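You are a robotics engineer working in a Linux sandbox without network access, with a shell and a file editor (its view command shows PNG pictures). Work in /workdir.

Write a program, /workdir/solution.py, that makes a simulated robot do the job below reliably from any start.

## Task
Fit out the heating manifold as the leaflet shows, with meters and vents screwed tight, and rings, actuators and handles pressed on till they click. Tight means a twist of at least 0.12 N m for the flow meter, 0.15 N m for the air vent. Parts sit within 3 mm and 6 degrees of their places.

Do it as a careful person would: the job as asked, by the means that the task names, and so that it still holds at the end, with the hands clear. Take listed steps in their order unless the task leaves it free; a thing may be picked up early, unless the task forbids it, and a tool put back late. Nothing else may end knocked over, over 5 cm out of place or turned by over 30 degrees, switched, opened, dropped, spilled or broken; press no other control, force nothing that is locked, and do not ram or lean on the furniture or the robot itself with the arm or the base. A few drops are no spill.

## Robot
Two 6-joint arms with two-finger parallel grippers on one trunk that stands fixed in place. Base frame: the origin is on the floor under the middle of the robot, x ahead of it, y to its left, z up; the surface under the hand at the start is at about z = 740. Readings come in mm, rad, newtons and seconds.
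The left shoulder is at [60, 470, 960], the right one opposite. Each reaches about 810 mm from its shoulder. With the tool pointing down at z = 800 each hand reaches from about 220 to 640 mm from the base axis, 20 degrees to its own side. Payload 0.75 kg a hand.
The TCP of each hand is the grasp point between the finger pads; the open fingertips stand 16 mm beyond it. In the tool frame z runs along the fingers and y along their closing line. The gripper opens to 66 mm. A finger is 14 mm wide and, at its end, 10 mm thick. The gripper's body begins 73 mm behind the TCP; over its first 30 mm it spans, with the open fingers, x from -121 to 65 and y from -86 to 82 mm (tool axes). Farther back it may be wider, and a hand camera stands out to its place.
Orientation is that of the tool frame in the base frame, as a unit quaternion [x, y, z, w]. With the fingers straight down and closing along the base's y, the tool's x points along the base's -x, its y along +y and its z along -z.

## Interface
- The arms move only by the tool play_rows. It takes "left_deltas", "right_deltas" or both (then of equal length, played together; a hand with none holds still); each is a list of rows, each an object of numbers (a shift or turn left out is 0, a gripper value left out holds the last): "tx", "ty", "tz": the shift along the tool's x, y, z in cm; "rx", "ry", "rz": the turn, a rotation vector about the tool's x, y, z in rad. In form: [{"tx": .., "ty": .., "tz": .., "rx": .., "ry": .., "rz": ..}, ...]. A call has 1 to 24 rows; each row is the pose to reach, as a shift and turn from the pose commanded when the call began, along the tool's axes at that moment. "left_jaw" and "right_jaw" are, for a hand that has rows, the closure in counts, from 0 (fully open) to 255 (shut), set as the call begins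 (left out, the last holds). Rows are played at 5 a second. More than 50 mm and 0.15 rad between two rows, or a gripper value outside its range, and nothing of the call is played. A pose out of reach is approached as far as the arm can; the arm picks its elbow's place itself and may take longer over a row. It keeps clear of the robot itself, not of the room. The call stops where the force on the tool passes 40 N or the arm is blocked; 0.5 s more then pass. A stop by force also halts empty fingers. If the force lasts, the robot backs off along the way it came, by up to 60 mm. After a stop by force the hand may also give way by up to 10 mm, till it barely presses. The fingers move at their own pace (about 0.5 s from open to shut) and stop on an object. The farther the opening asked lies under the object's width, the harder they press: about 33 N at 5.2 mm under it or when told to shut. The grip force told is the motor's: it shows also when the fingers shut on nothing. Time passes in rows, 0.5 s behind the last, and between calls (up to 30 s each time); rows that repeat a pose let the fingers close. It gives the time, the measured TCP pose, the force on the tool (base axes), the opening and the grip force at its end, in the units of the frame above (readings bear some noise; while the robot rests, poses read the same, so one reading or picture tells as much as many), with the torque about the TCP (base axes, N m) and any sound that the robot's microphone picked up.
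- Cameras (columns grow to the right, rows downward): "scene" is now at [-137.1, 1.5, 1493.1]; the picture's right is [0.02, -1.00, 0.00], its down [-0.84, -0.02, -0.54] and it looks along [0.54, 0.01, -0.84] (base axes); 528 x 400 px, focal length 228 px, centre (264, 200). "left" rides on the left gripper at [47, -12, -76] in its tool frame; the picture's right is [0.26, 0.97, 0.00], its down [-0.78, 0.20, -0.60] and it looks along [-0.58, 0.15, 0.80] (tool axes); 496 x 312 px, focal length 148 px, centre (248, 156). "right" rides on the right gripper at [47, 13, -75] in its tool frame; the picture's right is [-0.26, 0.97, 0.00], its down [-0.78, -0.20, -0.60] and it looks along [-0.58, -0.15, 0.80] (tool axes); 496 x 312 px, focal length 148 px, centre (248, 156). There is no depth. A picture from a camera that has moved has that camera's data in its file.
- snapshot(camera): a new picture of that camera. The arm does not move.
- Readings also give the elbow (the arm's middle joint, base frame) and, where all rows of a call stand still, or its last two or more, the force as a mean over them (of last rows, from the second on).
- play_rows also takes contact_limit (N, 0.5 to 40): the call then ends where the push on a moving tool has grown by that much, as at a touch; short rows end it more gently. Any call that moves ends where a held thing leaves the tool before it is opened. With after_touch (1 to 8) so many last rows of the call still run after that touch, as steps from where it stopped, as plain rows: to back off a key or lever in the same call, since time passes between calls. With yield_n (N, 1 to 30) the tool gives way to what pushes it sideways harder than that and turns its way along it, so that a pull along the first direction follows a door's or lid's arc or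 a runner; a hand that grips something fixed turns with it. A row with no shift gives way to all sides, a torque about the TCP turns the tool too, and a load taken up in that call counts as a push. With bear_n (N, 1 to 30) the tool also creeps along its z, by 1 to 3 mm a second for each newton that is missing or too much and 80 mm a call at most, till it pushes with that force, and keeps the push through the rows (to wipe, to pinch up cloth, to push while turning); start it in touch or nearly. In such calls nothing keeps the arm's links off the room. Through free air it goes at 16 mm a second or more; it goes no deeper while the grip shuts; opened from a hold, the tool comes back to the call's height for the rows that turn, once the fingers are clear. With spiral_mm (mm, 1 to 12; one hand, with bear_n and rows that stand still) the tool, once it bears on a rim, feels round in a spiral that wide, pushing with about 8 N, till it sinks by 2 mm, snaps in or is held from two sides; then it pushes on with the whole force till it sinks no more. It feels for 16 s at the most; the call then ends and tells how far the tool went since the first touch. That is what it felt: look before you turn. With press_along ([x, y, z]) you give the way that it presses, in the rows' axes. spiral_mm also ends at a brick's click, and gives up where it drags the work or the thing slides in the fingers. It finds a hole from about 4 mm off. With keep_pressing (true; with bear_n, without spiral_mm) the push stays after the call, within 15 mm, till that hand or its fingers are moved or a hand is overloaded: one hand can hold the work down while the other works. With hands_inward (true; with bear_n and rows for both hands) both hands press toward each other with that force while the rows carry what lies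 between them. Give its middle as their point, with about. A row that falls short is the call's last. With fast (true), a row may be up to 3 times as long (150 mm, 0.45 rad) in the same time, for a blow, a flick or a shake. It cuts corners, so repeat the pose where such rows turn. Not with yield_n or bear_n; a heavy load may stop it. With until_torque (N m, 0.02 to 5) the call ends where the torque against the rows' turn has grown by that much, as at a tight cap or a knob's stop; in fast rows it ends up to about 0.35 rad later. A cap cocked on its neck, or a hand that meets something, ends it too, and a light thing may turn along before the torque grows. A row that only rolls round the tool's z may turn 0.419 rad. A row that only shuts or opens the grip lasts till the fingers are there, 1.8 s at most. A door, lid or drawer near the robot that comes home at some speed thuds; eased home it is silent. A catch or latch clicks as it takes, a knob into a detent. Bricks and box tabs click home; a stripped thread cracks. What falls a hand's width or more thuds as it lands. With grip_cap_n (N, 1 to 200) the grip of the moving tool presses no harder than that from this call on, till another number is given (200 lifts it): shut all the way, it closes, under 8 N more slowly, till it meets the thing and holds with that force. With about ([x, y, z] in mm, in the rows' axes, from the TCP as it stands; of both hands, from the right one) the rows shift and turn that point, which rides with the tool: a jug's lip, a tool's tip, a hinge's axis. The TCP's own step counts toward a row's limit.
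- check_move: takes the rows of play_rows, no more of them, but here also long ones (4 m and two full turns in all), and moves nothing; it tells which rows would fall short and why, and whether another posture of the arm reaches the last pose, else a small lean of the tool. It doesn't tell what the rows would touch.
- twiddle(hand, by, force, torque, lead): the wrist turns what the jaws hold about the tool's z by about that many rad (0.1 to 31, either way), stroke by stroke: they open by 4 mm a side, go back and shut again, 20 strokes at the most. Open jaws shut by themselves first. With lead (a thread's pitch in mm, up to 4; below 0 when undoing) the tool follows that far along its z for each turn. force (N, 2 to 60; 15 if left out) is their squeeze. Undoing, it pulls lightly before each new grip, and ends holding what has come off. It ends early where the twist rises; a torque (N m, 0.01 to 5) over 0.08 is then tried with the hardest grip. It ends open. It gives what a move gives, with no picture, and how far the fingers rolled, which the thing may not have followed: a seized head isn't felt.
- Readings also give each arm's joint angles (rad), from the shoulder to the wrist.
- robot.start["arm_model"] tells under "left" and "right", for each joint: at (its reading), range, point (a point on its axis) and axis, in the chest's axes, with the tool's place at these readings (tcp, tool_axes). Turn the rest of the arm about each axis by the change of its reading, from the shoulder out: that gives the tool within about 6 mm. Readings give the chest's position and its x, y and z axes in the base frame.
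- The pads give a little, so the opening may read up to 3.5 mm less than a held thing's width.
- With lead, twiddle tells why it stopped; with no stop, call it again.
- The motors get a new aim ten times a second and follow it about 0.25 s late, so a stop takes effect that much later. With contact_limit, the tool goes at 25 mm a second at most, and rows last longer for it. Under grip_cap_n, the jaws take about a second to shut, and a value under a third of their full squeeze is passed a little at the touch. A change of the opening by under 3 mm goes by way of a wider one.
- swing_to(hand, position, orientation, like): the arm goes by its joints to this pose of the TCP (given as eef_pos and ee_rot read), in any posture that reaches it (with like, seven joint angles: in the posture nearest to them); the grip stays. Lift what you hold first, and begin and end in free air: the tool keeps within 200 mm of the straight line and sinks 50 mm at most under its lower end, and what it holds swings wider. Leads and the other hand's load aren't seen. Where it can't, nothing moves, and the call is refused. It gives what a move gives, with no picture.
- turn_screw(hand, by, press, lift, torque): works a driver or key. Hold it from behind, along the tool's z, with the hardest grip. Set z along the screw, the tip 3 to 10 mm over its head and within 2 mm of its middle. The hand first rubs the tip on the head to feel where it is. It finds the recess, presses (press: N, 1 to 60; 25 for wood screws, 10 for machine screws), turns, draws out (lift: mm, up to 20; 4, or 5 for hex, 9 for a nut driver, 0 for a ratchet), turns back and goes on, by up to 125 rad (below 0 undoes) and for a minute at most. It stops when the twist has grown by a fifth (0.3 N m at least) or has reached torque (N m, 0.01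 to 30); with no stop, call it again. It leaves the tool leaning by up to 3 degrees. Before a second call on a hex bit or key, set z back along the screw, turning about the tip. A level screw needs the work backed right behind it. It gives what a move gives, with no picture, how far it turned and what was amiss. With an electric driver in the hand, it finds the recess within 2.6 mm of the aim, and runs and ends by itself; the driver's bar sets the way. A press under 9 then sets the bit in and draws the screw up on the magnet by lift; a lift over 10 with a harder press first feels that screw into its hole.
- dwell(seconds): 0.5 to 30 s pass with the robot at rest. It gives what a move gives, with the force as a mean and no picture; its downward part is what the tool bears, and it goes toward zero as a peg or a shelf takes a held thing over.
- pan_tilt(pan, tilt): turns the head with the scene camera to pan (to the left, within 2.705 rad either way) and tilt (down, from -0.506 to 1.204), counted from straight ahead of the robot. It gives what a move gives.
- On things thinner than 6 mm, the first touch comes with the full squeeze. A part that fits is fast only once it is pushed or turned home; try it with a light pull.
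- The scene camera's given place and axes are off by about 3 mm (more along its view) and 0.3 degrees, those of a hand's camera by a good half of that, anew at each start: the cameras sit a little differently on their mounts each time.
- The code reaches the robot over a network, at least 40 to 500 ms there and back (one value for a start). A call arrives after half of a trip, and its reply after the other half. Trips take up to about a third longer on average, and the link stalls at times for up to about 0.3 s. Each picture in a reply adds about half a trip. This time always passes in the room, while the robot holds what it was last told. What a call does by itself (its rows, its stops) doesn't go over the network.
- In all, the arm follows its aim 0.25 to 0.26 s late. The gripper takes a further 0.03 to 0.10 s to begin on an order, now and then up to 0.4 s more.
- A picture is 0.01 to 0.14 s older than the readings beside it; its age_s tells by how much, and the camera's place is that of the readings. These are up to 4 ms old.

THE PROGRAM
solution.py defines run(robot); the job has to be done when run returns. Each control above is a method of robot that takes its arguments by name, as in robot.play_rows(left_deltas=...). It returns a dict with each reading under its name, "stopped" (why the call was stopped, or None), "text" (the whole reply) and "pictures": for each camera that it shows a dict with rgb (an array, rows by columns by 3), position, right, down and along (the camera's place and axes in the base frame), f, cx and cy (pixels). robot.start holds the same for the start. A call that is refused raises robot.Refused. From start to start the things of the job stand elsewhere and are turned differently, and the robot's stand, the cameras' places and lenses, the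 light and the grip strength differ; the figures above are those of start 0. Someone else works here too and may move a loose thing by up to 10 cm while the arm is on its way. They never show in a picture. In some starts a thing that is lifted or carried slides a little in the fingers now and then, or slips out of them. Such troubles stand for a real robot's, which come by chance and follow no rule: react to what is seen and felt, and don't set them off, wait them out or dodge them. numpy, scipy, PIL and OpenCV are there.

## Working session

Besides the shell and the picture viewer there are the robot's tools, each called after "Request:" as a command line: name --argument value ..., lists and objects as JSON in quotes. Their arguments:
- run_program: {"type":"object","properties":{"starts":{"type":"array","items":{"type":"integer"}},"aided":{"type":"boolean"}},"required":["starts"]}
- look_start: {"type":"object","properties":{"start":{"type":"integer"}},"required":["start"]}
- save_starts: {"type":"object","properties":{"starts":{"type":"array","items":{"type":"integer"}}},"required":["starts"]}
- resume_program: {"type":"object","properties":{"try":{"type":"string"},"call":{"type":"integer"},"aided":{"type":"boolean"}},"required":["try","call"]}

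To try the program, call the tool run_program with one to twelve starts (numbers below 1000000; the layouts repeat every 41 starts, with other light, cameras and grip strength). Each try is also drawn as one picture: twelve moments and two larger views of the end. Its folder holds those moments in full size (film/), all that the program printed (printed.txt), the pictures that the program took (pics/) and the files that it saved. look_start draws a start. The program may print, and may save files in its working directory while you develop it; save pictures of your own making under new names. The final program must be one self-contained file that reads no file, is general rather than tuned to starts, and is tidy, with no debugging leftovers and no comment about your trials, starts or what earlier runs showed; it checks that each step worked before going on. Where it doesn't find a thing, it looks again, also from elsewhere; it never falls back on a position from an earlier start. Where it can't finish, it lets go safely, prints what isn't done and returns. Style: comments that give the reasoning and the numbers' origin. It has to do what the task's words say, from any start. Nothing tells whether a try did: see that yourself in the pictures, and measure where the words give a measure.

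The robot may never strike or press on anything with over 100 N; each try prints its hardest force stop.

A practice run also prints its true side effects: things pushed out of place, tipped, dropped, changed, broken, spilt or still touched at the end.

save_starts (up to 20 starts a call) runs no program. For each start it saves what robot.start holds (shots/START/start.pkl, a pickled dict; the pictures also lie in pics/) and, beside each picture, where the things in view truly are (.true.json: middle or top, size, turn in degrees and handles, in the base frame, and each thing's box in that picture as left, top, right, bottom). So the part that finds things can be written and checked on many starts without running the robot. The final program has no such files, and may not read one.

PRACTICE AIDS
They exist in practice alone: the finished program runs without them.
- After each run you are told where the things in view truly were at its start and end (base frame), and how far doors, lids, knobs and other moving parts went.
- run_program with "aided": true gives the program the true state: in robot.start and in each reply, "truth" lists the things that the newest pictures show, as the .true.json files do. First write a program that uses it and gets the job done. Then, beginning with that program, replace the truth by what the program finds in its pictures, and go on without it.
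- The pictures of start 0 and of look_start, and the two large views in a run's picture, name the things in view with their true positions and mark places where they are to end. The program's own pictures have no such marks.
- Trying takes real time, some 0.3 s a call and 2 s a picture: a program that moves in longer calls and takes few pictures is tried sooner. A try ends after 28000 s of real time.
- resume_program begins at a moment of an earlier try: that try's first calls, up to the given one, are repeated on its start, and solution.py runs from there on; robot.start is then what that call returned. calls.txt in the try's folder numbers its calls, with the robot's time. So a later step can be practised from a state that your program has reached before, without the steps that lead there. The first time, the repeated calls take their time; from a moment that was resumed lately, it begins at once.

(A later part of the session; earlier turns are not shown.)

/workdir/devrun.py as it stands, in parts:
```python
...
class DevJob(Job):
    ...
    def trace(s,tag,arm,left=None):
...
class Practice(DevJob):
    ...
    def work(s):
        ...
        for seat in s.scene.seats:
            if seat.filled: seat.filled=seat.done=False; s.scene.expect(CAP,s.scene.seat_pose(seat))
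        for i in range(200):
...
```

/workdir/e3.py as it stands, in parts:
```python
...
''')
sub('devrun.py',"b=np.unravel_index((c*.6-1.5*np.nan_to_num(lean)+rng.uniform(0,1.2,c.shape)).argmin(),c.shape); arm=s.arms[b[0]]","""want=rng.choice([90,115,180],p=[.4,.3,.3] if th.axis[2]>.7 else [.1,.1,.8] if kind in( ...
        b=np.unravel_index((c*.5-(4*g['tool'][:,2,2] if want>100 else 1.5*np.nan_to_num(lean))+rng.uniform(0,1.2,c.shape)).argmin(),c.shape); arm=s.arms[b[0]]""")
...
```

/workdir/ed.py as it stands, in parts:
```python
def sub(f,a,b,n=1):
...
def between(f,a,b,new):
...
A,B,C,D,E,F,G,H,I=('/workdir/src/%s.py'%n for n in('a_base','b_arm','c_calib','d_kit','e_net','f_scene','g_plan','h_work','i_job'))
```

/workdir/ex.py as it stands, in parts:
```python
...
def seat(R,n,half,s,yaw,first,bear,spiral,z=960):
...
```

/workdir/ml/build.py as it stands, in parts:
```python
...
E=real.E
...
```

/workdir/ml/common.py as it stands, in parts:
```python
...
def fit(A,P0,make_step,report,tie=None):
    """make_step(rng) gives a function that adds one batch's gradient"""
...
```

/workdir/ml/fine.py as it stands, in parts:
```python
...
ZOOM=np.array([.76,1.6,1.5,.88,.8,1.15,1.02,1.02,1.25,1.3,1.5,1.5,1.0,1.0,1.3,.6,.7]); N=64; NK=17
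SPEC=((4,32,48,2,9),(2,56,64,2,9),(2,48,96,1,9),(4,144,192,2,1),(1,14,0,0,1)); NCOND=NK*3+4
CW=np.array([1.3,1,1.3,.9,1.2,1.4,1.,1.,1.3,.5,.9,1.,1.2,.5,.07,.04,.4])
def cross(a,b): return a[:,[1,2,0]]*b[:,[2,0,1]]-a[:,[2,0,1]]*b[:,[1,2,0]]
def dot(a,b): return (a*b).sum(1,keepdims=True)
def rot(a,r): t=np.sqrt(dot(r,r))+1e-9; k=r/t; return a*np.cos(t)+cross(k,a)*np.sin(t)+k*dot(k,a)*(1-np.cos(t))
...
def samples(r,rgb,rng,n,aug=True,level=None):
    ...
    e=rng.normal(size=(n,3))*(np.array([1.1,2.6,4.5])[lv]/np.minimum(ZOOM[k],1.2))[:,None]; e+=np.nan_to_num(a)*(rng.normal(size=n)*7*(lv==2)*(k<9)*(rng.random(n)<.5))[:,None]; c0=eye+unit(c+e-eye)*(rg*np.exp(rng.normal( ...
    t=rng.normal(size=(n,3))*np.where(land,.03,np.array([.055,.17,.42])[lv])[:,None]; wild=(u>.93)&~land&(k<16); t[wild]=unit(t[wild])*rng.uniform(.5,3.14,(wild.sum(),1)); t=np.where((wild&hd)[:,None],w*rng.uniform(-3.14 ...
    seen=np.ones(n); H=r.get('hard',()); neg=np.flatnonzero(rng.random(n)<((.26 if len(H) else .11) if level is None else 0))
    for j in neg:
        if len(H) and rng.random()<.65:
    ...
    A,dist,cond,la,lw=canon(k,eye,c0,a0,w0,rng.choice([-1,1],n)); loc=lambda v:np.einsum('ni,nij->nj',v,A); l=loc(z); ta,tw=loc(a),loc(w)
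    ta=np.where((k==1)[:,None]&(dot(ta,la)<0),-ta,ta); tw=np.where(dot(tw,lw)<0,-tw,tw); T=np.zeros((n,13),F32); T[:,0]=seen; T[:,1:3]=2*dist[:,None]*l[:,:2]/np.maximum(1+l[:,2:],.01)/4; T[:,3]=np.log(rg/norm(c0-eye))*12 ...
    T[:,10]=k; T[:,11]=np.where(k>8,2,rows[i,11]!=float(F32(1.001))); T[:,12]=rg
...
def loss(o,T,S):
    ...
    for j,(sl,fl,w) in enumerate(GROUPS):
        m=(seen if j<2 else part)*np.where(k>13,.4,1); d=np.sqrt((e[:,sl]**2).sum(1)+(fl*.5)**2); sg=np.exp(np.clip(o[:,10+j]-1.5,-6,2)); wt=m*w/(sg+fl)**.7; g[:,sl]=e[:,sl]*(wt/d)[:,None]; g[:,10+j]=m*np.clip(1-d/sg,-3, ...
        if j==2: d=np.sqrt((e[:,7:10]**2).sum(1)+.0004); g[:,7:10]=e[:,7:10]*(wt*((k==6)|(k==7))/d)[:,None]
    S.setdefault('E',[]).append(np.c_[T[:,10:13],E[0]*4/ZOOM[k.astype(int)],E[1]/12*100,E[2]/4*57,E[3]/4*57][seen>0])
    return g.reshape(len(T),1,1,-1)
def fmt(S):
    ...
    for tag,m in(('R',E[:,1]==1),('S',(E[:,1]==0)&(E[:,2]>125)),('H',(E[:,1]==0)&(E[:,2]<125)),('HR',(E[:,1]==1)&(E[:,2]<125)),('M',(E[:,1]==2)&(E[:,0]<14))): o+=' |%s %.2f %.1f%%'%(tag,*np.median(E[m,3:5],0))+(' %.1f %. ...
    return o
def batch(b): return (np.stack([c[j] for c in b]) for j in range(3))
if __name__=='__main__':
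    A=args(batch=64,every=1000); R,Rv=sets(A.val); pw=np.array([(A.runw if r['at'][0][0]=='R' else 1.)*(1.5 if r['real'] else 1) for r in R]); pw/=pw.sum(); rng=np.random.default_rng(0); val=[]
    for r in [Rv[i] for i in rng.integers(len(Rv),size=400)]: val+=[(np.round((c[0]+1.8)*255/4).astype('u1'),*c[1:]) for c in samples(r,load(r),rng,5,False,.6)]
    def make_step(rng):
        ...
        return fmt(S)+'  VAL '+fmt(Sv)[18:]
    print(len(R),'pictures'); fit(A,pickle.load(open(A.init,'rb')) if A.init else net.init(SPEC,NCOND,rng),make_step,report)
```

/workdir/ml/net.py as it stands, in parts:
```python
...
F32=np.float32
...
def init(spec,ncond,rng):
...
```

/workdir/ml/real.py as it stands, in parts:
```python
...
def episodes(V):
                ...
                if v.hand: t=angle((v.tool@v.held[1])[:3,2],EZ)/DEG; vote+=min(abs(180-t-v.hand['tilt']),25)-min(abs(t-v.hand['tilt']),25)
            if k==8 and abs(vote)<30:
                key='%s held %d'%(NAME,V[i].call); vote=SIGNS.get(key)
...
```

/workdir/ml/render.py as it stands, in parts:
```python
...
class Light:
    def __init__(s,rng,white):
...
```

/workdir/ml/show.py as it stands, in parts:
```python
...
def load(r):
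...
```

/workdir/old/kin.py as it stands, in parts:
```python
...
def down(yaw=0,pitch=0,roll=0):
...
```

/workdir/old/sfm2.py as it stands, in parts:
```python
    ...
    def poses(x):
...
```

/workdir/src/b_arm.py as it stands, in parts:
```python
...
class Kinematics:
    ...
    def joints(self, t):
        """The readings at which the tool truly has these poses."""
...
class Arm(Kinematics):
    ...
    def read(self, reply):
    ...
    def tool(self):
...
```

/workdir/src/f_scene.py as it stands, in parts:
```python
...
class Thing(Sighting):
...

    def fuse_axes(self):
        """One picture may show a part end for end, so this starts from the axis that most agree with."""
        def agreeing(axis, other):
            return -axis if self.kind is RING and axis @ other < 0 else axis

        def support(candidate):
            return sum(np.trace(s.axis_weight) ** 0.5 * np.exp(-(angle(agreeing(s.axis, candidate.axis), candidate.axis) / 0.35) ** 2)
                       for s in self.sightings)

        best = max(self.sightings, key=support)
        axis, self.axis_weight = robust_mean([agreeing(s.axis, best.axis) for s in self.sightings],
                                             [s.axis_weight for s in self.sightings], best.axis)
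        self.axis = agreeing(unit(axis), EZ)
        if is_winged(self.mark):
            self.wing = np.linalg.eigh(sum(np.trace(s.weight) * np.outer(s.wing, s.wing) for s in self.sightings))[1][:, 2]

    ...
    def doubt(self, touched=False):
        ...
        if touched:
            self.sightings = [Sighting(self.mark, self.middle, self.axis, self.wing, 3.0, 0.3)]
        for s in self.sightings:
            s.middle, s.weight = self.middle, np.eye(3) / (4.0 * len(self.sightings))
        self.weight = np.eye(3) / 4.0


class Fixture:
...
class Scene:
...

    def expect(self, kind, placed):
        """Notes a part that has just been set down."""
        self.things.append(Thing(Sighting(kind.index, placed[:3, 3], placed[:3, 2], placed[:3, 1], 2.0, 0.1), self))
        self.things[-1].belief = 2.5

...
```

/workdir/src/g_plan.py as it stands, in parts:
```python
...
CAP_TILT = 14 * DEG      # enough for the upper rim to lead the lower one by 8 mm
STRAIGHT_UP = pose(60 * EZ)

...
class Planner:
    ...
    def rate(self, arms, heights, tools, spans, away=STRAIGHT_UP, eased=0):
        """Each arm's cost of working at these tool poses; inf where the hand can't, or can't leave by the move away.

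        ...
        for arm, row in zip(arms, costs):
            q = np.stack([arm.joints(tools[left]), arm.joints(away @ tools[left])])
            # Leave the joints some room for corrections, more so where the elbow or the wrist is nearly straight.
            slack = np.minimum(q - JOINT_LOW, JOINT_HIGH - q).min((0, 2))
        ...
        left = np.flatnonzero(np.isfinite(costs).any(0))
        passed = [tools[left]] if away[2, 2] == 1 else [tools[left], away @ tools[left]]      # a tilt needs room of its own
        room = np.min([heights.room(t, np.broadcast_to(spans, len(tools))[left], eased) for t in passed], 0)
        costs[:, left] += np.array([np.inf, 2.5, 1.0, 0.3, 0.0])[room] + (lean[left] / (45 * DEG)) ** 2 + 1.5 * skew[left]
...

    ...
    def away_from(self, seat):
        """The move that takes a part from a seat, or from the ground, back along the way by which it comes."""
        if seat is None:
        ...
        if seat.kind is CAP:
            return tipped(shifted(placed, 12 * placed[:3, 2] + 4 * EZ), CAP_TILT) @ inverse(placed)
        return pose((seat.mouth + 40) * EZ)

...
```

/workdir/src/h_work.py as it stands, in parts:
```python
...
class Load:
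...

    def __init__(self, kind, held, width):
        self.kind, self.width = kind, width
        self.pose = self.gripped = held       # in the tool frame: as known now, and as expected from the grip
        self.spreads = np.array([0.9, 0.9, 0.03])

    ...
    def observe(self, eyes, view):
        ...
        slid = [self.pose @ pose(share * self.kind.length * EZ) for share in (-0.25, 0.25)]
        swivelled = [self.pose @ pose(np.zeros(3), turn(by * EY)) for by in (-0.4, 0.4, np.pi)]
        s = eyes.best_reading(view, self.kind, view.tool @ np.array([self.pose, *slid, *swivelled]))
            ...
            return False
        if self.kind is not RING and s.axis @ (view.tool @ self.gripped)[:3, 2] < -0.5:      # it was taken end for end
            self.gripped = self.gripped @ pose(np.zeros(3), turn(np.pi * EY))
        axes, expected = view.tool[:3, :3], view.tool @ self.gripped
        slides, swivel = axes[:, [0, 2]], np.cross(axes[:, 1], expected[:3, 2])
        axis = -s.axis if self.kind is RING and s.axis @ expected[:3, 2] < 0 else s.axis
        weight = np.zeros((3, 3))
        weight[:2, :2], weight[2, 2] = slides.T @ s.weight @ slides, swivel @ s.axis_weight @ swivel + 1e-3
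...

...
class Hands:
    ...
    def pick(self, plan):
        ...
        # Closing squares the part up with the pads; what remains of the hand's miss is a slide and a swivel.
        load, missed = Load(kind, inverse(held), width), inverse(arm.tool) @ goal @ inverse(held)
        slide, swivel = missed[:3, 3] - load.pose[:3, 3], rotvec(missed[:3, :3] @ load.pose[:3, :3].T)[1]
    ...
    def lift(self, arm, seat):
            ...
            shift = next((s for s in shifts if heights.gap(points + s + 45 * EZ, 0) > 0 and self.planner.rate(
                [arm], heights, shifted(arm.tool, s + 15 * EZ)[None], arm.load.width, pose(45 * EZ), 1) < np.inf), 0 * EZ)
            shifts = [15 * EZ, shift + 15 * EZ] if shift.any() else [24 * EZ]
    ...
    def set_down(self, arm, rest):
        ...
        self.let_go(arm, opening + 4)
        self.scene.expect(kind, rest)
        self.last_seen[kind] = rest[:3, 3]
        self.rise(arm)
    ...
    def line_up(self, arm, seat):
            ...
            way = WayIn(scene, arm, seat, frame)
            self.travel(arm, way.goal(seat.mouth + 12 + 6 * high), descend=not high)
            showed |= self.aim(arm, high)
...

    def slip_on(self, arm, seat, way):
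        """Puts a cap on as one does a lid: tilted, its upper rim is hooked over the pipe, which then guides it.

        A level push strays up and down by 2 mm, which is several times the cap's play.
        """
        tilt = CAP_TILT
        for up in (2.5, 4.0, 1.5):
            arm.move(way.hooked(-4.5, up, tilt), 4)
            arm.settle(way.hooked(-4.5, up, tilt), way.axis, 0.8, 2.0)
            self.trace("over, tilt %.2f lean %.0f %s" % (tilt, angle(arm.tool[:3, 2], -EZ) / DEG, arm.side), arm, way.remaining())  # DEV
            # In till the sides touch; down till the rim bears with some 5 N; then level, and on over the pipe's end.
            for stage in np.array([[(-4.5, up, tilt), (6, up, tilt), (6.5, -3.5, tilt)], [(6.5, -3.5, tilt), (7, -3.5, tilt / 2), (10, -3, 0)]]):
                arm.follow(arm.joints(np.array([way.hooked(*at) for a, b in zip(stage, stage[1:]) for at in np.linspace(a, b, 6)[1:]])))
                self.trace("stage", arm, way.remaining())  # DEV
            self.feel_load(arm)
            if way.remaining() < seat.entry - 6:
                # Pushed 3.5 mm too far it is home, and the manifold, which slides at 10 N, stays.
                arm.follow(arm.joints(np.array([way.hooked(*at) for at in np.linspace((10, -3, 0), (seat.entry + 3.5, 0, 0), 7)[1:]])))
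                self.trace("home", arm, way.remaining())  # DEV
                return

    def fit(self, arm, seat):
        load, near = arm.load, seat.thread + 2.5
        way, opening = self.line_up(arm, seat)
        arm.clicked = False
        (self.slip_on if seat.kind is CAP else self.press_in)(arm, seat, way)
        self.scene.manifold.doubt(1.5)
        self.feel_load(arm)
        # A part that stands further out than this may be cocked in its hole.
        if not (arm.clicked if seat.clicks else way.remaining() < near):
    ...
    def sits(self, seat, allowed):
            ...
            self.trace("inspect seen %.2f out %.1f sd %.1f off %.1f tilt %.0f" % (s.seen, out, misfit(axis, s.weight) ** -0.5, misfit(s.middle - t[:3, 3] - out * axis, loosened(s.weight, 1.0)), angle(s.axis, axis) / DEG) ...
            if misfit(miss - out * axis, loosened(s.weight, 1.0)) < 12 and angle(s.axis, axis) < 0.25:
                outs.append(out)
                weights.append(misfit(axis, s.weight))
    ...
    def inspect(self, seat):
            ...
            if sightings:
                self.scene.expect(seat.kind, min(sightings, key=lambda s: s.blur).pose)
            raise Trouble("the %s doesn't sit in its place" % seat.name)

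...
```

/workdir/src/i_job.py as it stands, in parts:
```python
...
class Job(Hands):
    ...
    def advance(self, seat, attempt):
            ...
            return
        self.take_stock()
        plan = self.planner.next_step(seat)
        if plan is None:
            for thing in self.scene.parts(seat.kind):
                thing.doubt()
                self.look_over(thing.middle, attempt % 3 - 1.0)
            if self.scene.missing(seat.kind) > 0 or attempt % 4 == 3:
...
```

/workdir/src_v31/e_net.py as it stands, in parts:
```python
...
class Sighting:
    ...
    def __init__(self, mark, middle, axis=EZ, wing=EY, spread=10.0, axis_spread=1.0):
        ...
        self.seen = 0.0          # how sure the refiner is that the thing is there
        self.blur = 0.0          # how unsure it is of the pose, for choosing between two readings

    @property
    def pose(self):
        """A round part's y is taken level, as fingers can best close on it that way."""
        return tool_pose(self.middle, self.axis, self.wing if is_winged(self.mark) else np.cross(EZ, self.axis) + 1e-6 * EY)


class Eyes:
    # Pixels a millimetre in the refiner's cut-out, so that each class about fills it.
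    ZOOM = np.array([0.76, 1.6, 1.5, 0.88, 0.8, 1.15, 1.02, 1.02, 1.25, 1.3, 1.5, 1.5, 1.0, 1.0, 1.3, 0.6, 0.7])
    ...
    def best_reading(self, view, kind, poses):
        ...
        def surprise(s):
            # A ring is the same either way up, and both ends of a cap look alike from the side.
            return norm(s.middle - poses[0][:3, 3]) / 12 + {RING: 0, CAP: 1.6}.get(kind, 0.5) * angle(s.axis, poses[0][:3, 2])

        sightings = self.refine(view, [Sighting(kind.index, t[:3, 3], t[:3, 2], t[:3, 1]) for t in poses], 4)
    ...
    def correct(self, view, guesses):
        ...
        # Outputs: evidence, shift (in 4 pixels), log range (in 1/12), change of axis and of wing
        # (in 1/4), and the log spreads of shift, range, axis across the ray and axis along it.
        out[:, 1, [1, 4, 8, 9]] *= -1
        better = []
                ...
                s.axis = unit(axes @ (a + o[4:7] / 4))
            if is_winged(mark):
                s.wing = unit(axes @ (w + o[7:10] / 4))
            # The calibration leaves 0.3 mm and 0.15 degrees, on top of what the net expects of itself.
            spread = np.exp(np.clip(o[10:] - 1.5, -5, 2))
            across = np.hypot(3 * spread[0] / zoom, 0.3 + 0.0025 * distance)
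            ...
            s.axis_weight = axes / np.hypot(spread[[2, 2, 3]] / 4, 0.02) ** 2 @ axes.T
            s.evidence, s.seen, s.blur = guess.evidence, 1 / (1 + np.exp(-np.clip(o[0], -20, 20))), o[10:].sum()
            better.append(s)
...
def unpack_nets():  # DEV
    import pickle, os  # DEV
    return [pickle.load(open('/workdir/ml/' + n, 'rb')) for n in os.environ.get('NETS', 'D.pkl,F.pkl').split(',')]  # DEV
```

View /workdir/v/a.png

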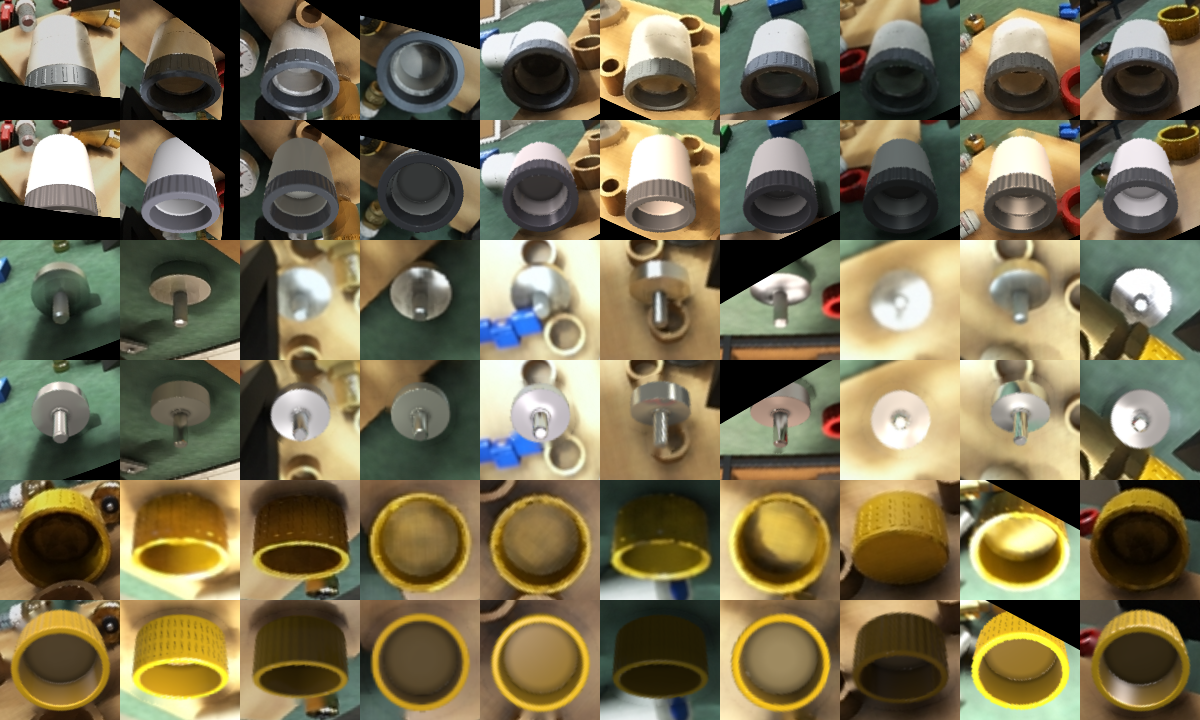

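View /workdir/o.png

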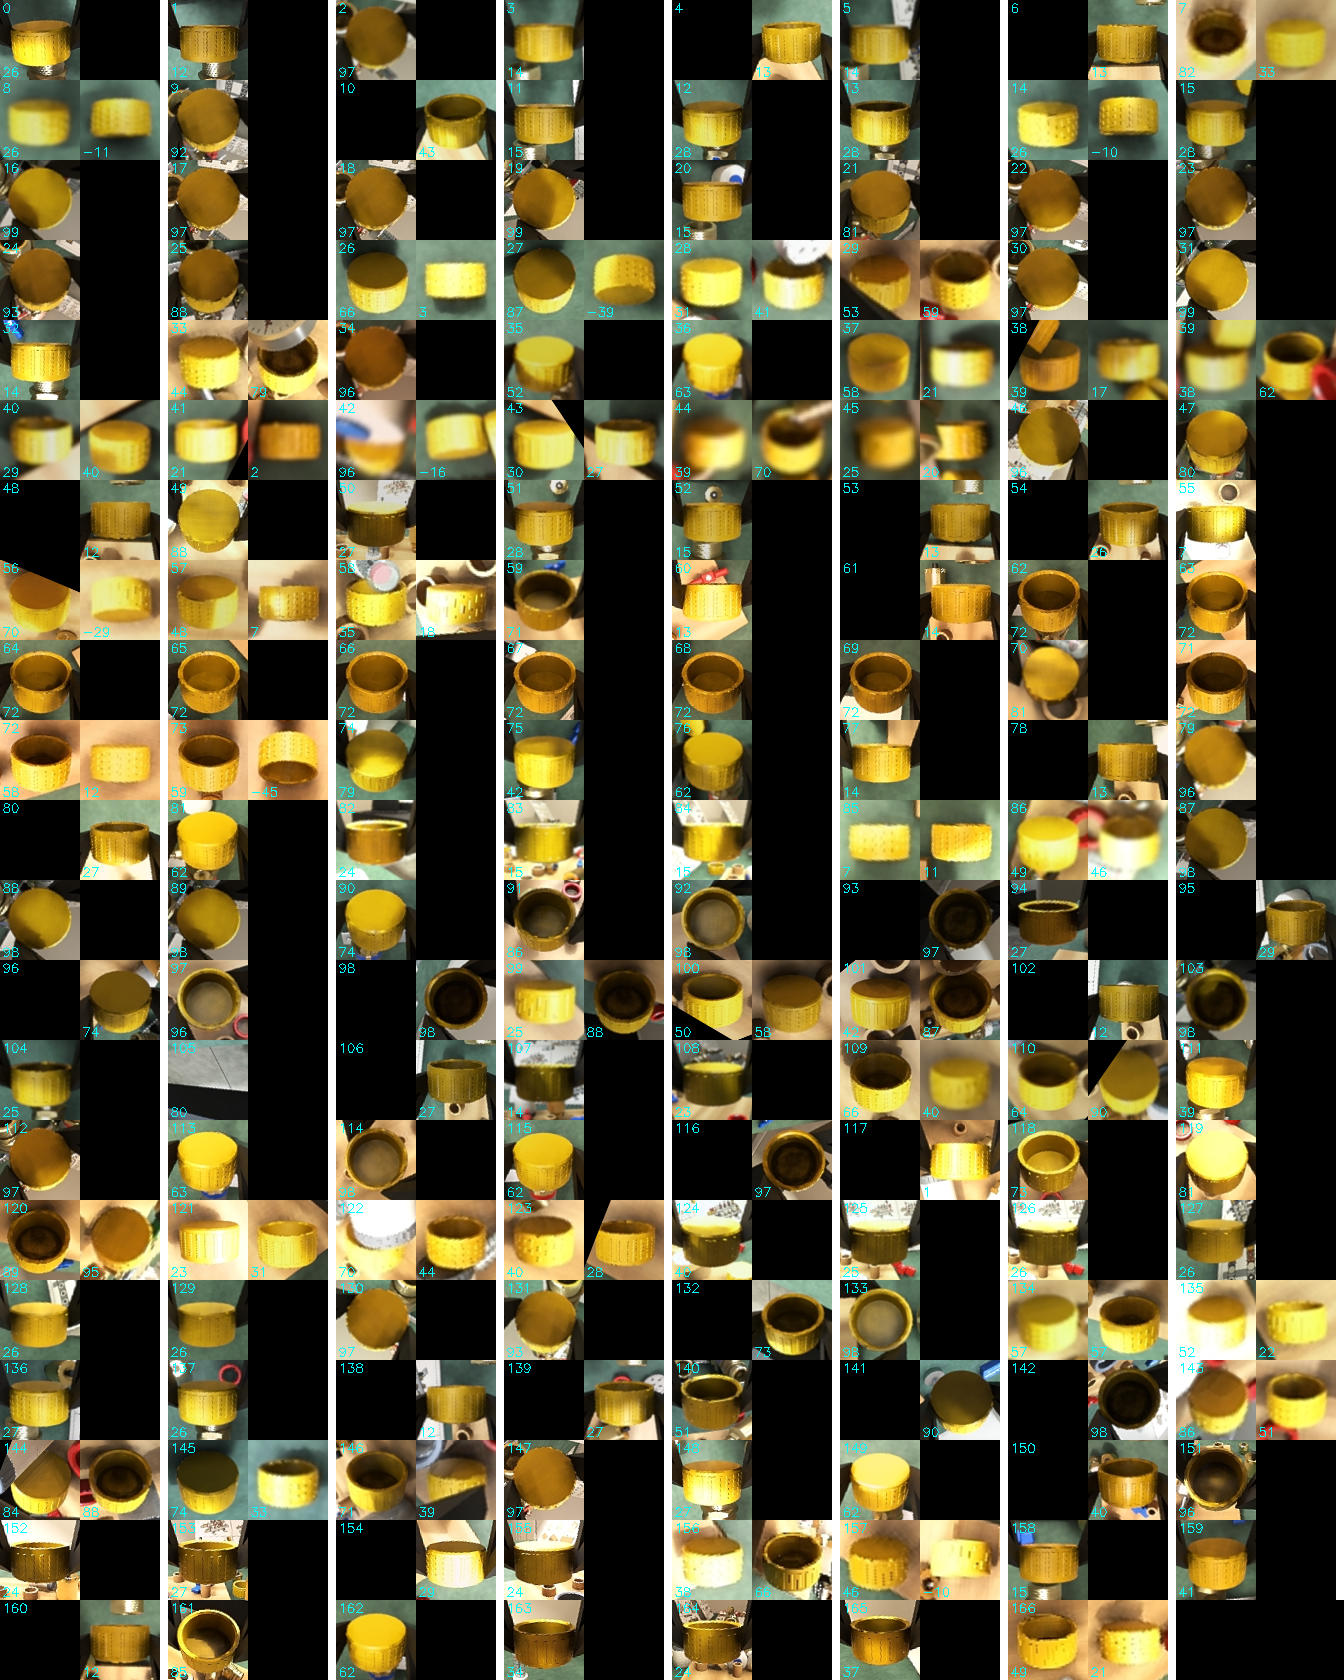

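```bash
cd /workdir/ml; python ask.py 7,40,59,60,61,62,63,64,65,66,67,68,69,71,72,73,82,83,84,91,92,94,96,97,100,103,104,109,110,114,118,120,133,140,141,146,151,161,163,164,165,166
sed -i 's/if k==8 and abs(vote)<30:/if k==8 and abs(vote)<12:/' real.py
cat > job33.sh <<'E'
cd /workdir/ml
A="031_start134 031_start135 031_start136 031_start137 031_start138 031_start139 031_start140 031_start223 031_start225 031_start228 031_start229 031_start232"
B=$(ls ../runs | grep -E "^03[23]" | tr '\n' ' ')
(python real.py $A > real31.log 2>&1; python build.py $A > b31.log 2>&1) &
python real.py $B > real33.log 2>&1; python build.py $B > b33.log 2>&1; wait
E
nohup bash job33.sh > /dev/null 2>&1 &
cp fine.py fine_v2.py; python - <<'E'
s=open('fine.py').read()
s=s.replace("(1,14,0,0,1))","(1,15,0,0,1))")
s=s.replace("wild=(u>.93)&~land&(k<16); t[wild]=unit(t[wild])*rng.uniform(.5,3.14,(wild.sum(),1))","wild=(u>.93)&~land&(k<16); t[wild]=unit(t[wild])*rng.uniform(.5,1.9,(wild.sum(),1))")
s=s.replace("a0,w0=rot(a,t),rot(w,t)\n","a0,w0=rot(a,t),rot(w,t)\n    a0=np.where(((k<9)&(rng.random(n)<np.where((k==3)|(k==8),.33,.16)))[:,None],-a0,a0)\n")
s=s.replace("ta=np.where((k==1)[:,None]&(dot(ta,la)<0),-ta,ta); tw=np.where(dot(tw,lw)<0,-tw,tw); T=np.zeros((n,13),F32)","back=(k<9)[:,None]&(dot(ta,la)<0); ta=np.where(back,-ta,ta); tw=np.where(dot(tw,lw)<0,-tw,tw); T=np.zeros((n,15),F32); T[:,13]=back[:,0]&(k!=1); T[:,14]=np.nan_to_num(a[:,2])<.9")
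s=s.replace("m=(seen if j<2 else part)*np.where(k>13,.4,1);","m=(seen if j<2 else part)*np.where(k>13,.4,1)*(1-.6*T[:,13]);")
s=s.replace("    S.setdefault('E',[]).append(np.c_[T[:,10:13],E[0]*4/ZOOM[k.astype(int)],E[1]/12*100,E[2]/4*57,E[3]/4*57][seen>0])",
"""    two=seen*(k<9)*(k!=1); q=1/(1+np.exp(-np.clip(o[:,14],-20,20))); g[:,14]=two*(q-T[:,13])*np.where((k==3)|(k==8),5,3)
    S.setdefault('F',[]).append(np.c_[k,T[:,11],(q>.5)!=T[:,13],np.abs(q-T[:,13])>.95][two*T[:,14]>0])
    S.setdefault('E',[]).append(np.c_[T[:,10:13],E[0]*4/ZOOM[k.astype(int)],E[1]/12*100,E[2]/4*57,E[3]/4*57][(seen>0)&(T[:,13]==0)])""")
s=s.replace("    return o\ndef batch","    F=np.vstack(S['F']); o+=' |flip'\n    for m in(F[:,0]==8,F[:,0]==3,(F[:,0]!=8)&(F[:,0]!=3)): o+=' %.1f/%.1f'%tuple(100*F[m&(F[:,1]==1),2:].mean(0))\n    return o\ndef batch")
s=s.replace("    print(len(R),'pictures'); fit(A,pickle.load(open(A.init,'rb')) if A.init else net.init(SPEC,NCOND,rng),make_step,report)",
"    P0=pickle.load(open(A.init,'rb')); P0[-1]=[np.pad(p,((0,0),(0,15-p.shape[1]))) for p in P0[-1]]\n    print(len(R),'pictures'); fit(A,P0,make_step,report)")
s=s.replace("size=400)]","size=700)]")
open('fine.py','w').write(s)
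E
cat net.py; cat det.py
```

```text
import numpy as np
from numpy.lib.stride_tricks import as_strided
F32=np.float32
# a net is a list of layers [first, bias, second]; second None: fold f x f cells and mix
def init(spec,ncond,rng):
    P=[]; c=3
    for f,w,h,n,k in spec:
        P.append([rng.normal(0,1/np.sqrt(c*f*f),(c*f*f,w)),np.zeros((ncond,w))]); c=w
        for _ in range(n): P.append([rng.normal(0,np.sqrt(1.5/(k*w)),(k*w,h)),np.zeros((ncond,h)),rng.normal(0,.4/np.sqrt(h),(h,w))])
    P[-1][0]*=0
    return [[p.astype(F32) for p in l] for l in P]
def s2d(x,f): n,h,w,c=x.shape; return x.reshape(n,h//f,f,w//f,f*c).transpose(0,1,3,2,4).reshape(n,h//f,w//f,f*f*c)
def d2s(x,f): n,h,w,c=x.shape; return x.reshape(n,h,w,f,c//f).transpose(0,1,3,2,4).reshape(n,h*f,w*f,c//f//f)
def cols(x):
    n,h,w,c=x.shape; p=np.zeros((n,h+2,w+2,c),F32); p[:,1:-1,1:-1]=x; s=p.strides
    return as_strided(p,(n,h,w,3,3*c),(s[0],s[1],s[2],s[1],4)).reshape(n*h*w,9*c)
def forward(P,x,cond,keep=None):
    for l in P:
        n=len(x); f=int(round(np.sqrt(len(l[0])/x.shape[3])))
        if len(l)==2: x=s2d(x,f)
        m=cols(x) if len(l)==3 and f==3 else x.reshape(-1,x.shape[3]); a=(m@l[0]).reshape(*x.shape[:3],-1); a+=(cond@l[1])[:,None,None]
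        if len(l)==3: np.maximum(a,0,out=a)
        if keep is not None: keep.append((x,a,f))
        x=a if len(l)==2 else x+(a.reshape(-1,a.shape[3])@l[2]).reshape(x.shape)
    return x
def backward(P,keep,cond,g,G):
    for i in range(len(P)-1,-1,-1):
        l=P[i]; x,a,f=keep.pop(); n=len(x); w=x.shape[3]; h=a.shape[3]; xf=x.reshape(-1,w); g=g.reshape(len(xf),-1)
        if len(l)==3: af=a.reshape(-1,h); G[i][2]+=af.T@g; d=g@l[2].T; d*=af>0
        else: d=g
        G[i][1]+=cond.T@(np.ones(len(d)//n,F32)@d.reshape(n,-1,h))
        if len(l)==3 and f==3:
            c=cols(d.reshape(a.shape)); G[i][0]+=(xf.T@c).reshape(w,9,h)[:,::-1].transpose(1,0,2).reshape(9*w,h); g+=c@l[0].reshape(9,w,h)[::-1].transpose(0,2,1).reshape(9*h,w)
        else:
            G[i][0]+=xf.T@d
            if len(l)==3: g+=d@l[0].T
            elif i: g=d2s((d@l[0].T).reshape(x.shape),f)
"""the net that proposes things; weights tied under quarter turns"""
from common import *
NC,NO=17,9; SPEC=((4,32,32,2,9),(2,64,64,4,9),(1,96,192,1,1),(1,NC*NO,0,0,1))
CW=np.array([1.2,1,1.5,.8,1.2,1.3,1.3,1.3,1.2,.45,.9,1.1,1.1,.5,.15,.2,.6])
def crop(r,rgb,rng,n,aug=True):
    rows=r['rows']; cam=r['camera']; eye=cam[:3,3]; d=rows[:,1:4]-eye; rg=norm(d); d=d/rg[:,None]; k=rows[:,0].astype(int); vis=rows[:,10]
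    w=CW[k]*(vis>.4)*(rg<480)*np.where(rg<125,.08,1)*np.where((rows[:,11]==1)&(k<9),1.5,1)*np.where(rows[:,11]>1.5,rows[:,11],1)
    H=r.get('hard',())
    if len(H) and rng.random()<.3:
        p=np.exp(np.minimum(H[:,10],2)*.5)*np.where(H[:,0]>14,.25,1); h=H[rng.choice(len(H),p=p/p.sum())]; z=unit(h[1:4]-eye); dist=np.clip((eye[2]-775)*1.1*2/(1+max(-z[2],.5)),90,480)*np.exp(rng.uniform(-.2,.15)); jit=n*.2
    elif rng.random()<.15 or w.sum()==0:
        z=unit(np.r_[(rng.uniform([0,0],[496,312])-[247.5,155.5])/r['f'],1])@cam[:3,:3].T; dist=np.clip((eye[2]-rng.uniform(750,820))/max(-z[2],.45),90,480); jit=0
    else:
        i=rng.choice(len(w),p=w/w.sum()); z=d[i]; dist=rg[i]*np.exp(rng.uniform(-.36,.3)+(rng.uniform(0,.22) if 8<k[i]<14 else 0)); jit=n*.25
    x=unit(np.cross(z,rng.normal(size=3))); y=np.cross(z,x); z=unit(z+(x*rng.uniform(-1,1)+y*rng.uniform(-1,1))*jit/dist); x=unit(x-z*(x@z)); axes=np.c_[x,np.cross(z,x)*rng.choice([-1,1]),z]
    x=colour(chart_image(rgb,cam,r['f'],axes,dist,n),rng,aug)
    l=d@axes; p=l[:,:2]/np.maximum(1+l[:,2:],1e-3); px=2*dist*p+(n-1)/2; sc=dist*(1+(p*p).sum(1))/rg; m=n//8
    T=np.zeros((m,m,NC),F32); W=np.ones((m,m,NC),F32); regs=[]; cx=np.arange(m)*8+3.5; b=eye+z*dist-r['board']
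    if not(-520<b[1]<330 and r['leaf']): W[...,16]=0
    if b[1]>420: W[...,15]=0
    if r.get('partial'): W*=.1
    use=np.flatnonzero((np.abs(px-(n-1)/2)<n/2+12).all(1)&(vis>.06)&(sc>.4)&(sc<2.3)); pos=[]
    for i in use:
        dx,dy=px[i,0]-cx,px[i,1]-cx; dd=np.hypot(dx[None],dy[:,None]); edge=n/2-np.abs(px[i]-(n-1)/2).max(); good=vis[i]>.4 and .62<sc[i]<1.75 and rg[i]<520 and edge>3
        W[...,k[i]][dd<(11 if good else 16)]=0
        if good: pos.append((i,dx,dy,dd,edge))
    for i,dx,dy,dd,edge in pos:
        T[...,k[i]][dd<6.5]=1; W[...,k[i]][dd<6.5]=1; iy,ix=np.nonzero(dd<10.5); t=np.full((len(ix),NO),np.nan,F32); t[:,1]=dx[ix]/8; t[:,2]=dy[iy]/8; t[:,3]=np.log(sc[i])*5
        def local(a): a=a@axes; return a-(l[i]+EZ)*(a@(l[i]+EZ))/(1+l[i,2])+2*EZ*(a@l[i])
        if rows[i,4]==rows[i,4]: t[:,4:7]=local(rows[i,4:7])
        if rows[i,7]==rows[i,7]:
            a=local(rows[i,7:10])
            if k[i]==1: t[:,4:7]=a*-np.sign(a[2])
            else: t[:,7:]=a[0]**2-a[1]**2,2*a[0]*a[1]
        ww=np.where(dd[iy,ix]<6.5,1,.35); regs.append((iy,ix,k[i],t,ww/ww.sum()*(.3 if k[i] in(14,15) else 1)*np.clip(edge/24,.2,1)*min(vis[i]+.2,1),rows[i,11]!=F32(1.001)))
    return x,T,W,regs
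LW=np.array([0,1.2,1.2,.7,2.5,2.5,2.5,1.6,1.6],F32)
def loss(out,batch,S):
    shape=out.shape; out=out.reshape(*shape[:3],NC,NO); g=np.zeros_like(out); T=np.stack([b[1] for b in batch]); W=np.stack([b[2] for b in batch]); p=1/(1+np.exp(-np.clip(out[...,0],-25,25))); e=p-T
    g[...,0]=W*e*np.where(T>0,1.,np.abs(e)*.9+.1)*1.5; S['heat']+=float((W*e*e).sum()); S['n']+=len(batch); S['fp']+=float(((p>.3)*(W>0)*(T==0)).sum())
    R=[(np.full(len(r[0]),j),r[0],r[1],np.full(len(r[0]),r[2]),r[3],r[4],np.full(len(r[0]),r[5]),np.full(len(r[0]),p[j,r[0],r[1],r[2]].max())) for j,b in enumerate(batch) for r in b[3] if len(r[0])]
    if R:
        j,iy,ix,k,t,w,real,top=(np.concatenate(c) for c in zip(*R)); o=out[j,iy,ix,k]; e=np.nan_to_num(o-t); err=np.hypot(e[:,1],e[:,2])*8; gr=np.zeros_like(e)
        for sl,delta in((slice(1,3),.06),(slice(3,4),.06),(slice(4,7),.04),(slice(7,9),.05)): gr[:,sl]=e[:,sl]/np.sqrt((e[:,sl]**2).sum(1,keepdims=True)+delta**2)
        np.add.at(g,(j,iy,ix,k),gr*LW*w[:,None].astype(F32))
        for tag,m in(('R',real&(k<9)),('S',~real),('M',(k>8)&(k<14))):
            S[tag+'w']+=w[m].sum(); S[tag+'miss']+=(w*(top<.3))[m].sum()*100; S[tag+'off']+=(w*err)[m].sum(); S[tag+'sc']+=(w*np.abs(e[:,3])*20)[m].sum(); S[tag+'ax']+=(w*norm(e[:,4:7])*57)[m].sum()
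    return g.reshape(shape)
def stream(R,pw,rng,n,per):
    buf=[]
    while True:
        for i in rng.choice(len(R),512,p=pw):
            rgb=load(R[i]); buf+=[crop(R[i],rgb,rng,n) for _ in range(per)]
            while len(buf)>(200 if n==96 else 30): j=rng.integers(len(buf)); buf[j],buf[-1]=buf[-1],buf[j]; yield buf.pop()
def fmt(S): return 'heat %.3f fp %.3f '%(S['heat']/S['n'],S['fp']/S['n'])+' '.join('|%s %.1f%% %.2f %.1f %.1f'%(t,*(S[t+k]/max(S[t+'w'],1e-9) for k in('miss','off','sc','ax'))) for t in 'RSM')
def sides(P):
    c=3; out=[]
    for l in P: out.append(int(round(np.sqrt(len(l[0])/c)))); c=l[-1].shape[1] if len(l)==3 else l[0].shape[1]
    return out
def quarter(w,f,first,k):
    """the weights (f*f*cin, cout) for the copy turned by k quarters"""
    w=np.rot90(w.reshape(f,f,-1,w.shape[-1]),k); return (w if first else np.roll(w,k*w.shape[2]//4,2)).reshape(-1,w.shape[-1])
def make_tie(P):
    fs=sides(P); n=len(P)
    def tie(i,j,g):
        if i==n-1: return g
        q=g.shape[1]//4
        if j==1: return np.tile(g.reshape(len(g),4,q).mean(1),4)
        f=fs[i] if j==0 else 1; b=sum(quarter(g[:,k*q:(k+1)*q],f,i==0,-k) for k in range(4))*F32(.25)
        return np.hstack([quarter(b,f,i==0,k) for k in range(4)])
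    return tie
if __name__=='__main__':
    A=args(batch=12,every=1000); R,Rv=sets(A.val); pw=np.array([(A.runw if r['at'][0][0]=='R' else 1.)*(1.5 if r['real'] else 1) for r in R]); pw/=pw.sum(); rng=np.random.default_rng(0); val=[]
    for r in [Rv[i] for i in rng.integers(len(Rv),size=500)]: c=crop(r,load(r),rng,96,False); val.append((np.round((c[0]+1.8)*255/4).astype('u1'),*c[1:]))
    if A.init: P0=pickle.load(open(A.init,'rb')); tie=make_tie(P0)
    else:
        P0=net.init(SPEC,1,rng); tie=make_tie(P0); P0=[[tie(i,j,p)*F32(2) for j,p in enumerate(l)] for i,l in enumerate(P0)]; P0[-1][1][0,::NO]=-5
    def make_step(rng):
        small,big=stream(R,pw,rng,96,5),stream(R,pw,rng,160,2)
        def one(P,G,S):
            for src,cnt in [(small,4)]*(A.batch//6)+[(big,1)]*(A.batch//12):
                b=[next(src) for _ in range(cnt)]; keep=[]; c=np.ones((cnt,1),F32); out=net.forward(P,np.stack([c[0] for c in b]),c,keep); net.backward(P,keep,c,loss(out,b,S),G)
        return one
    def report(P,S):
        Sv=defaultdict(float)
        for j in range(0,len(val),4): loss(net.forward(P,colour(np.stack([c[0] for c in val[j:j+4]]),0,False),np.ones((4,1),F32)),val[j:j+4],Sv)
        return fmt(S)+'  VAL '+fmt(Sv)
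    print(len(R),'pictures'); fit(A,P0,make_step,report,tie)
```

```bash
cd /workdir; cat ed.py; cp -r src src_v33; cat > e4.py <<'E'
from ed import *
sub(E,"""        self.blur = 0.0          # how unsure it is of the pose, for choosing between two readings
""","""        self.blur = 0.0          # how unsure it is of the pose, for choosing between two readings
        self.odds = 0.0          # log odds that the axis points to the part's top rather than to its foot

    def axis_toward(self, direction):
        return -self.axis if self.axis @ direction < 0 else self.axis

    def odds_toward(self, direction):
        \"\"\"What it adds to the log odds that the part's top lies that way. Pictures share their errors, hence the limit.\"\"\"
        return min(self.odds, 5.0) * (self.axis @ direction)
""")
sub(E,"""            # A ring is the same either way up, and both ends of a cap look alike from the side.
            return norm(s.middle - poses[0][:3, 3]) / 12 + {RING: 0, CAP: 1.6}.get(kind, 0.5) * angle(s.axis, poses[0][:3, 2])
""","""            return norm(s.middle - poses[0][:3, 3]) / 12 + angle(s.axis_toward(poses[0][:3, 2]), poses[0][:3, 2])
""")
sub(E,"""        # (in 1/4), and the log spreads of shift, range, axis across the ray and axis along it.
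""","""        # (in 1/4), the log spreads of shift, range, axis across the ray and axis along it, and
        # the log odds that the guess is end for end.
""")
sub(E,"""            if is_winged(mark):
                s.wing = unit(axes @ (w + o[7:10] / 4))
""","""            if mark < PORT and mark != RING.index:      # a ring is the same either way up
                s.axis, s.odds = -s.axis if o[14] > 0 else s.axis, abs(o[14])
            if is_winged(mark):
                s.wing = unit(axes @ (w + o[7:10] / 4))
""")
sub(E,"np.exp(np.clip(o[10:] - 1.5, -5, 2))","np.exp(np.clip(o[10:14] - 1.5, -5, 2))")
sub(E,"o[10:].sum()","o[10:14].sum()")
sub(E,"""    return [pickle.load(open('/workdir/ml/' + n, 'rb')) for n in os.environ.get('NETS', 'D.pkl,F.pkl').split(',')]  # DEV""",
"""    nets = [pickle.load(open('/workdir/ml/' + n, 'rb')) for n in os.environ.get('NETS', 'D.pkl,F.pkl').split(',')]  # DEV
    nets[1][-1] = [np.pad(p, ((0, 0), (0, 15 - p.shape[1]))) for p in nets[1][-1]]  # DEV
    return nets  # DEV""")
between(F,"    def fuse_axes(self):","        if is_winged(self.mark):\n            self.wing = np.linalg.eigh",'''    def fuse_axes(self):
        """Starts from the line that most sightings agree with; a vote then tells the top from the foot."""
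        def support(candidate):
            return sum(np.trace(s.axis_weight) ** 0.5 * np.exp(-(norm(np.cross(s.axis, candidate.axis)) / 0.35) ** 2)
                       for s in self.sightings)

        line = max(self.sightings, key=support).axis
        axis, self.axis_weight = robust_mean([s.axis_toward(line) for s in self.sightings],
                                             [s.axis_weight for s in self.sightings], line)
        vote = sum(s.odds_toward(line) for s in self.sightings) + 0.01 * line[2]
        self.axis, self.odds = unit(axis) * np.copysign(1, vote), abs(vote)
''')
sub(F,"""            self.sightings = [Sighting(self.mark, self.middle, self.axis, self.wing, 3.0, 0.3)]
""","""            self.sightings = [Sighting(self.mark, self.middle, self.axis, self.wing, 3.0, 0.3)]
            self.sightings[0].odds = self.odds / 2
""")
sub(F,'''    def expect(self, kind, placed):
        """Notes a part that has just been set down."""
        self.things.append(Thing(Sighting(kind.index, placed[:3, 3], placed[:3, 2], placed[:3, 1], 2.0, 0.1), self))
''','''    def expect(self, kind, placed, odds):
        """Notes a part that has just been set down."""
        sighting = Sighting(kind.index, placed[:3, 3], placed[:3, 2], placed[:3, 1], 2.0, 0.1)
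        sighting.odds = odds
        self.things.append(Thing(sighting, self))
''')
sub(H,"""    def __init__(self, kind, held, width):
        self.kind, self.width = kind, width
""","""    def __init__(self, kind, held, width, odds):
        self.kind, self.width, self.odds = kind, width, min(odds, 7.0)
""")
sub(H,"for by in (-0.4, 0.4, np.pi)]","for by in (-0.5, 0.5)]")
sub(H,"""        if self.kind is not RING and s.axis @ (view.tool @ self.gripped)[:3, 2] < -0.5:      # it was taken end for end
            self.gripped = self.gripped @ pose(np.zeros(3), turn(np.pi * EY))
""","""        self.odds += s.odds_toward((view.tool @ self.gripped)[:3, 2])
        if self.odds < 0:      # it was taken end for end
            self.gripped, self.odds = self.gripped @ pose(np.zeros(3), turn(np.pi * EY)), -self.odds
""")
sub(H,"        axis = -s.axis if self.kind is RING and s.axis @ expected[:3, 2] < 0 else s.axis\n","        axis = s.axis_toward(expected[:3, 2])\n")
sub(H,"Load(kind, inverse(held), width), inverse","Load(kind, inverse(held), width, thing.odds), inverse")
sub(H,"        self.scene.expect(kind, rest)\n","        self.scene.expect(kind, rest, load.odds)\n")
sub(H,"""            if misfit(miss - out * axis, loosened(s.weight, 1.0)) < 12 and angle(s.axis, axis) < 0.25:
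""","""            upright = angle(s.axis_toward(axis), axis) < 0.25 and s.odds_toward(axis) > -2
            if upright and misfit(miss - out * axis, loosened(s.weight, 1.0)) < 12:
""")
sub(H,"""                self.scene.expect(seat.kind, min(sightings, key=lambda s: s.blur).pose)
""","""                sharpest = min(sightings, key=lambda s: s.blur)
                self.scene.expect(seat.kind, sharpest.pose, sharpest.odds)
""")
sub(I,"""        self.take_stock()
        plan =""","""        self.take_stock()
        # From the side, a cap's two ends look alike.
        for thing, yaw in itertools.product(self.scene.parts(seat.kind), (0.0, 1.6, -1.6)):
            if thing.odds < 3 and thing.kind is not RING:
                self.look_over(thing.middle, yaw, 80)
        plan =""")
# several moves away
sub(G,"STRAIGHT_UP = pose(60 * EZ)","STRAIGHT_UP = pose([60 * EZ])")
sub(G,"can't leave by the move away.","can't make the moves away.")
sub(G,"            q = np.stack([arm.joints(tools[left]), arm.joints(away @ tools[left])])\n","            q = arm.joints(np.concatenate([[tools[left]], away[:, None] @ tools[left]]))\n")
sub(G,"        passed = [tools[left]] if away[2, 2] == 1 else [tools[left], away @ tools[left]]      # a tilt needs room of its own\n","        passed = [tools[left], *(move @ tools[left] for move in away if move[2, 2] < 0.99)]      # a tilt needs room of its own\n")
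sub(G,'"""The move that takes a part from a seat, or from the ground, back along the way by which it comes."""','"""The moves that take a part from a seat, or from the ground, back along the way by which it comes."""')
sub(G,"""            return tipped(shifted(placed, 12 * placed[:3, 2] + 4 * EZ), CAP_TILT) @ inverse(placed)
        return pose((seat.mouth + 40) * EZ)""","""            hooking = tipped(shifted(placed, 15 * placed[:3, 2] + 4 * EZ), CAP_TILT)
            return np.array([hooking @ inverse(placed), pose((seat.mouth + 12) * placed[:3, 2] + 10 * EZ)])
        return pose([(seat.mouth + 40) * EZ])""")
sub(H,"arm.load.width, pose(45 * EZ), 1)","arm.load.width, pose([45 * EZ]), 1)")
sub(H,"way.goal(seat.mouth + 12 + 6 * high), descend","way.goal(seat.mouth + 12), descend")
between(H,"    def slip_on(self, arm, seat, way):","    def fit(self, arm, seat):",'''    def slip_on(self, arm, seat, way):
        """Puts a cap on as one does a lid: tilted, its upper rim is hooked over the pipe, which then guides it.

        A level push strays up and down by 2 mm, which is several times the cap's play.
        """
        def slide(*corners):
            """Goes along a chain of (depth, up, tilt)."""
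            arm.follow(arm.joints(np.array([way.hooked(*at) for a, b in zip(corners, corners[1:]) for at in np.linspace(a, b, 6)[1:]])))
            self.trace("slide %s" % (corners[-1],), arm, way.remaining())  # DEV

        for up in (2.5, 4.0, 1.5):
            before, hooked, level = (-4.5, up, CAP_TILT), (6.5, -3.5, CAP_TILT), (10, -3, 0)
            arm.move(way.hooked(*before), 4)
            arm.settle(way.hooked(*before), way.axis, 0.8, 2.0)
            self.trace("over, lean %.0f %s" % (angle(arm.tool[:3, 2], -EZ) / DEG, arm.side), arm, way.remaining())  # DEV
            # In till the sides touch; down till the rim bears with some 5 N; then level, and on over the pipe's end.
            slide(before, (6, up, CAP_TILT), hooked)
            slide(hooked, (7, -3.5, CAP_TILT / 2), level)
            self.feel_load(arm)
            if way.remaining() < seat.entry - 6:
                # Pushed 3.5 mm too far it is home, and the manifold, which slides at 10 N, stays. A cocked cap is rocked home.
                home = np.array([seat.entry + 3.5, 0, 0])
                slide(level, home)
                for rock in ([0, 3, 0.07], [0, -3, -0.07], [1.5, 3, 0], [1.5, -3, 0]):
                    if way.remaining() > 1.2:
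                        slide(home, home + rock, home)
                return

''')
sub('devrun.py',"s.scene.expect(CAP,s.scene.seat_pose(seat))","s.scene.expect(CAP,s.scene.seat_pose(seat),5)")
E
python e4.py; grep -n "expect(\|Load(" src/*.py *.py | grep -v "^e[0-9]" | cut -c1-150; cat ml/b31.log ml/b33.log
```

```text
def sub(f,a,b,n=1):
    s=open(f).read(); assert s.count(a)==n,(f,a,s.count(a)); open(f,'w').write(s.replace(a,b))
def between(f,a,b,new):
    s=open(f).read(); assert s.count(a)==1,(f,a,s.count(a)); i=s.index(a); j=s.index(b,i); open(f,'w').write(s[:i]+new+s[j:])
A,B,C,D,E,F,G,H,I=('/workdir/src/%s.py'%n for n in('a_base','b_arm','c_calib','d_kit','e_net','f_scene','g_plan','h_work','i_job'))
src/f_scene.py:161:    def expect(self, kind, placed, odds):
src/h_work.py:229:        load, missed = Load(kind, inverse(held), width, thing.odds), inverse(arm.tool) @ goal @ inverse(held)
src/h_work.py:294:        self.scene.expect(kind, rest, load.odds)
src/h_work.py:451:                self.scene.expect(seat.kind, sharpest.pose, sharpest.odds)
devrun.py:127:            if seat.filled: seat.filled=seat.done=False; s.scene.expect(CAP,s.scene.seat_pose(seat),5)
t52.py:4:a.load=Load(p.thing.kind,inverse(held),width); a.opening=width; sc.forget(p.thing); H=Heights(sc.solids())
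t60.py:10:        k,gr,est=v.held; ld=Load(KINDS[k],gr,10); ld.spreads=np.array([1.3,1.3,.07]); v.load=ld
tplan.py:50:                p.arm.load=Load(th.kind,inverse(g['held']),g['width']); D.put_away(p.arm,p.avoid); p.rest=D.restcat: ml/b31.log: No such file or directory
cat: ml/b33.log: No such file or directory
```

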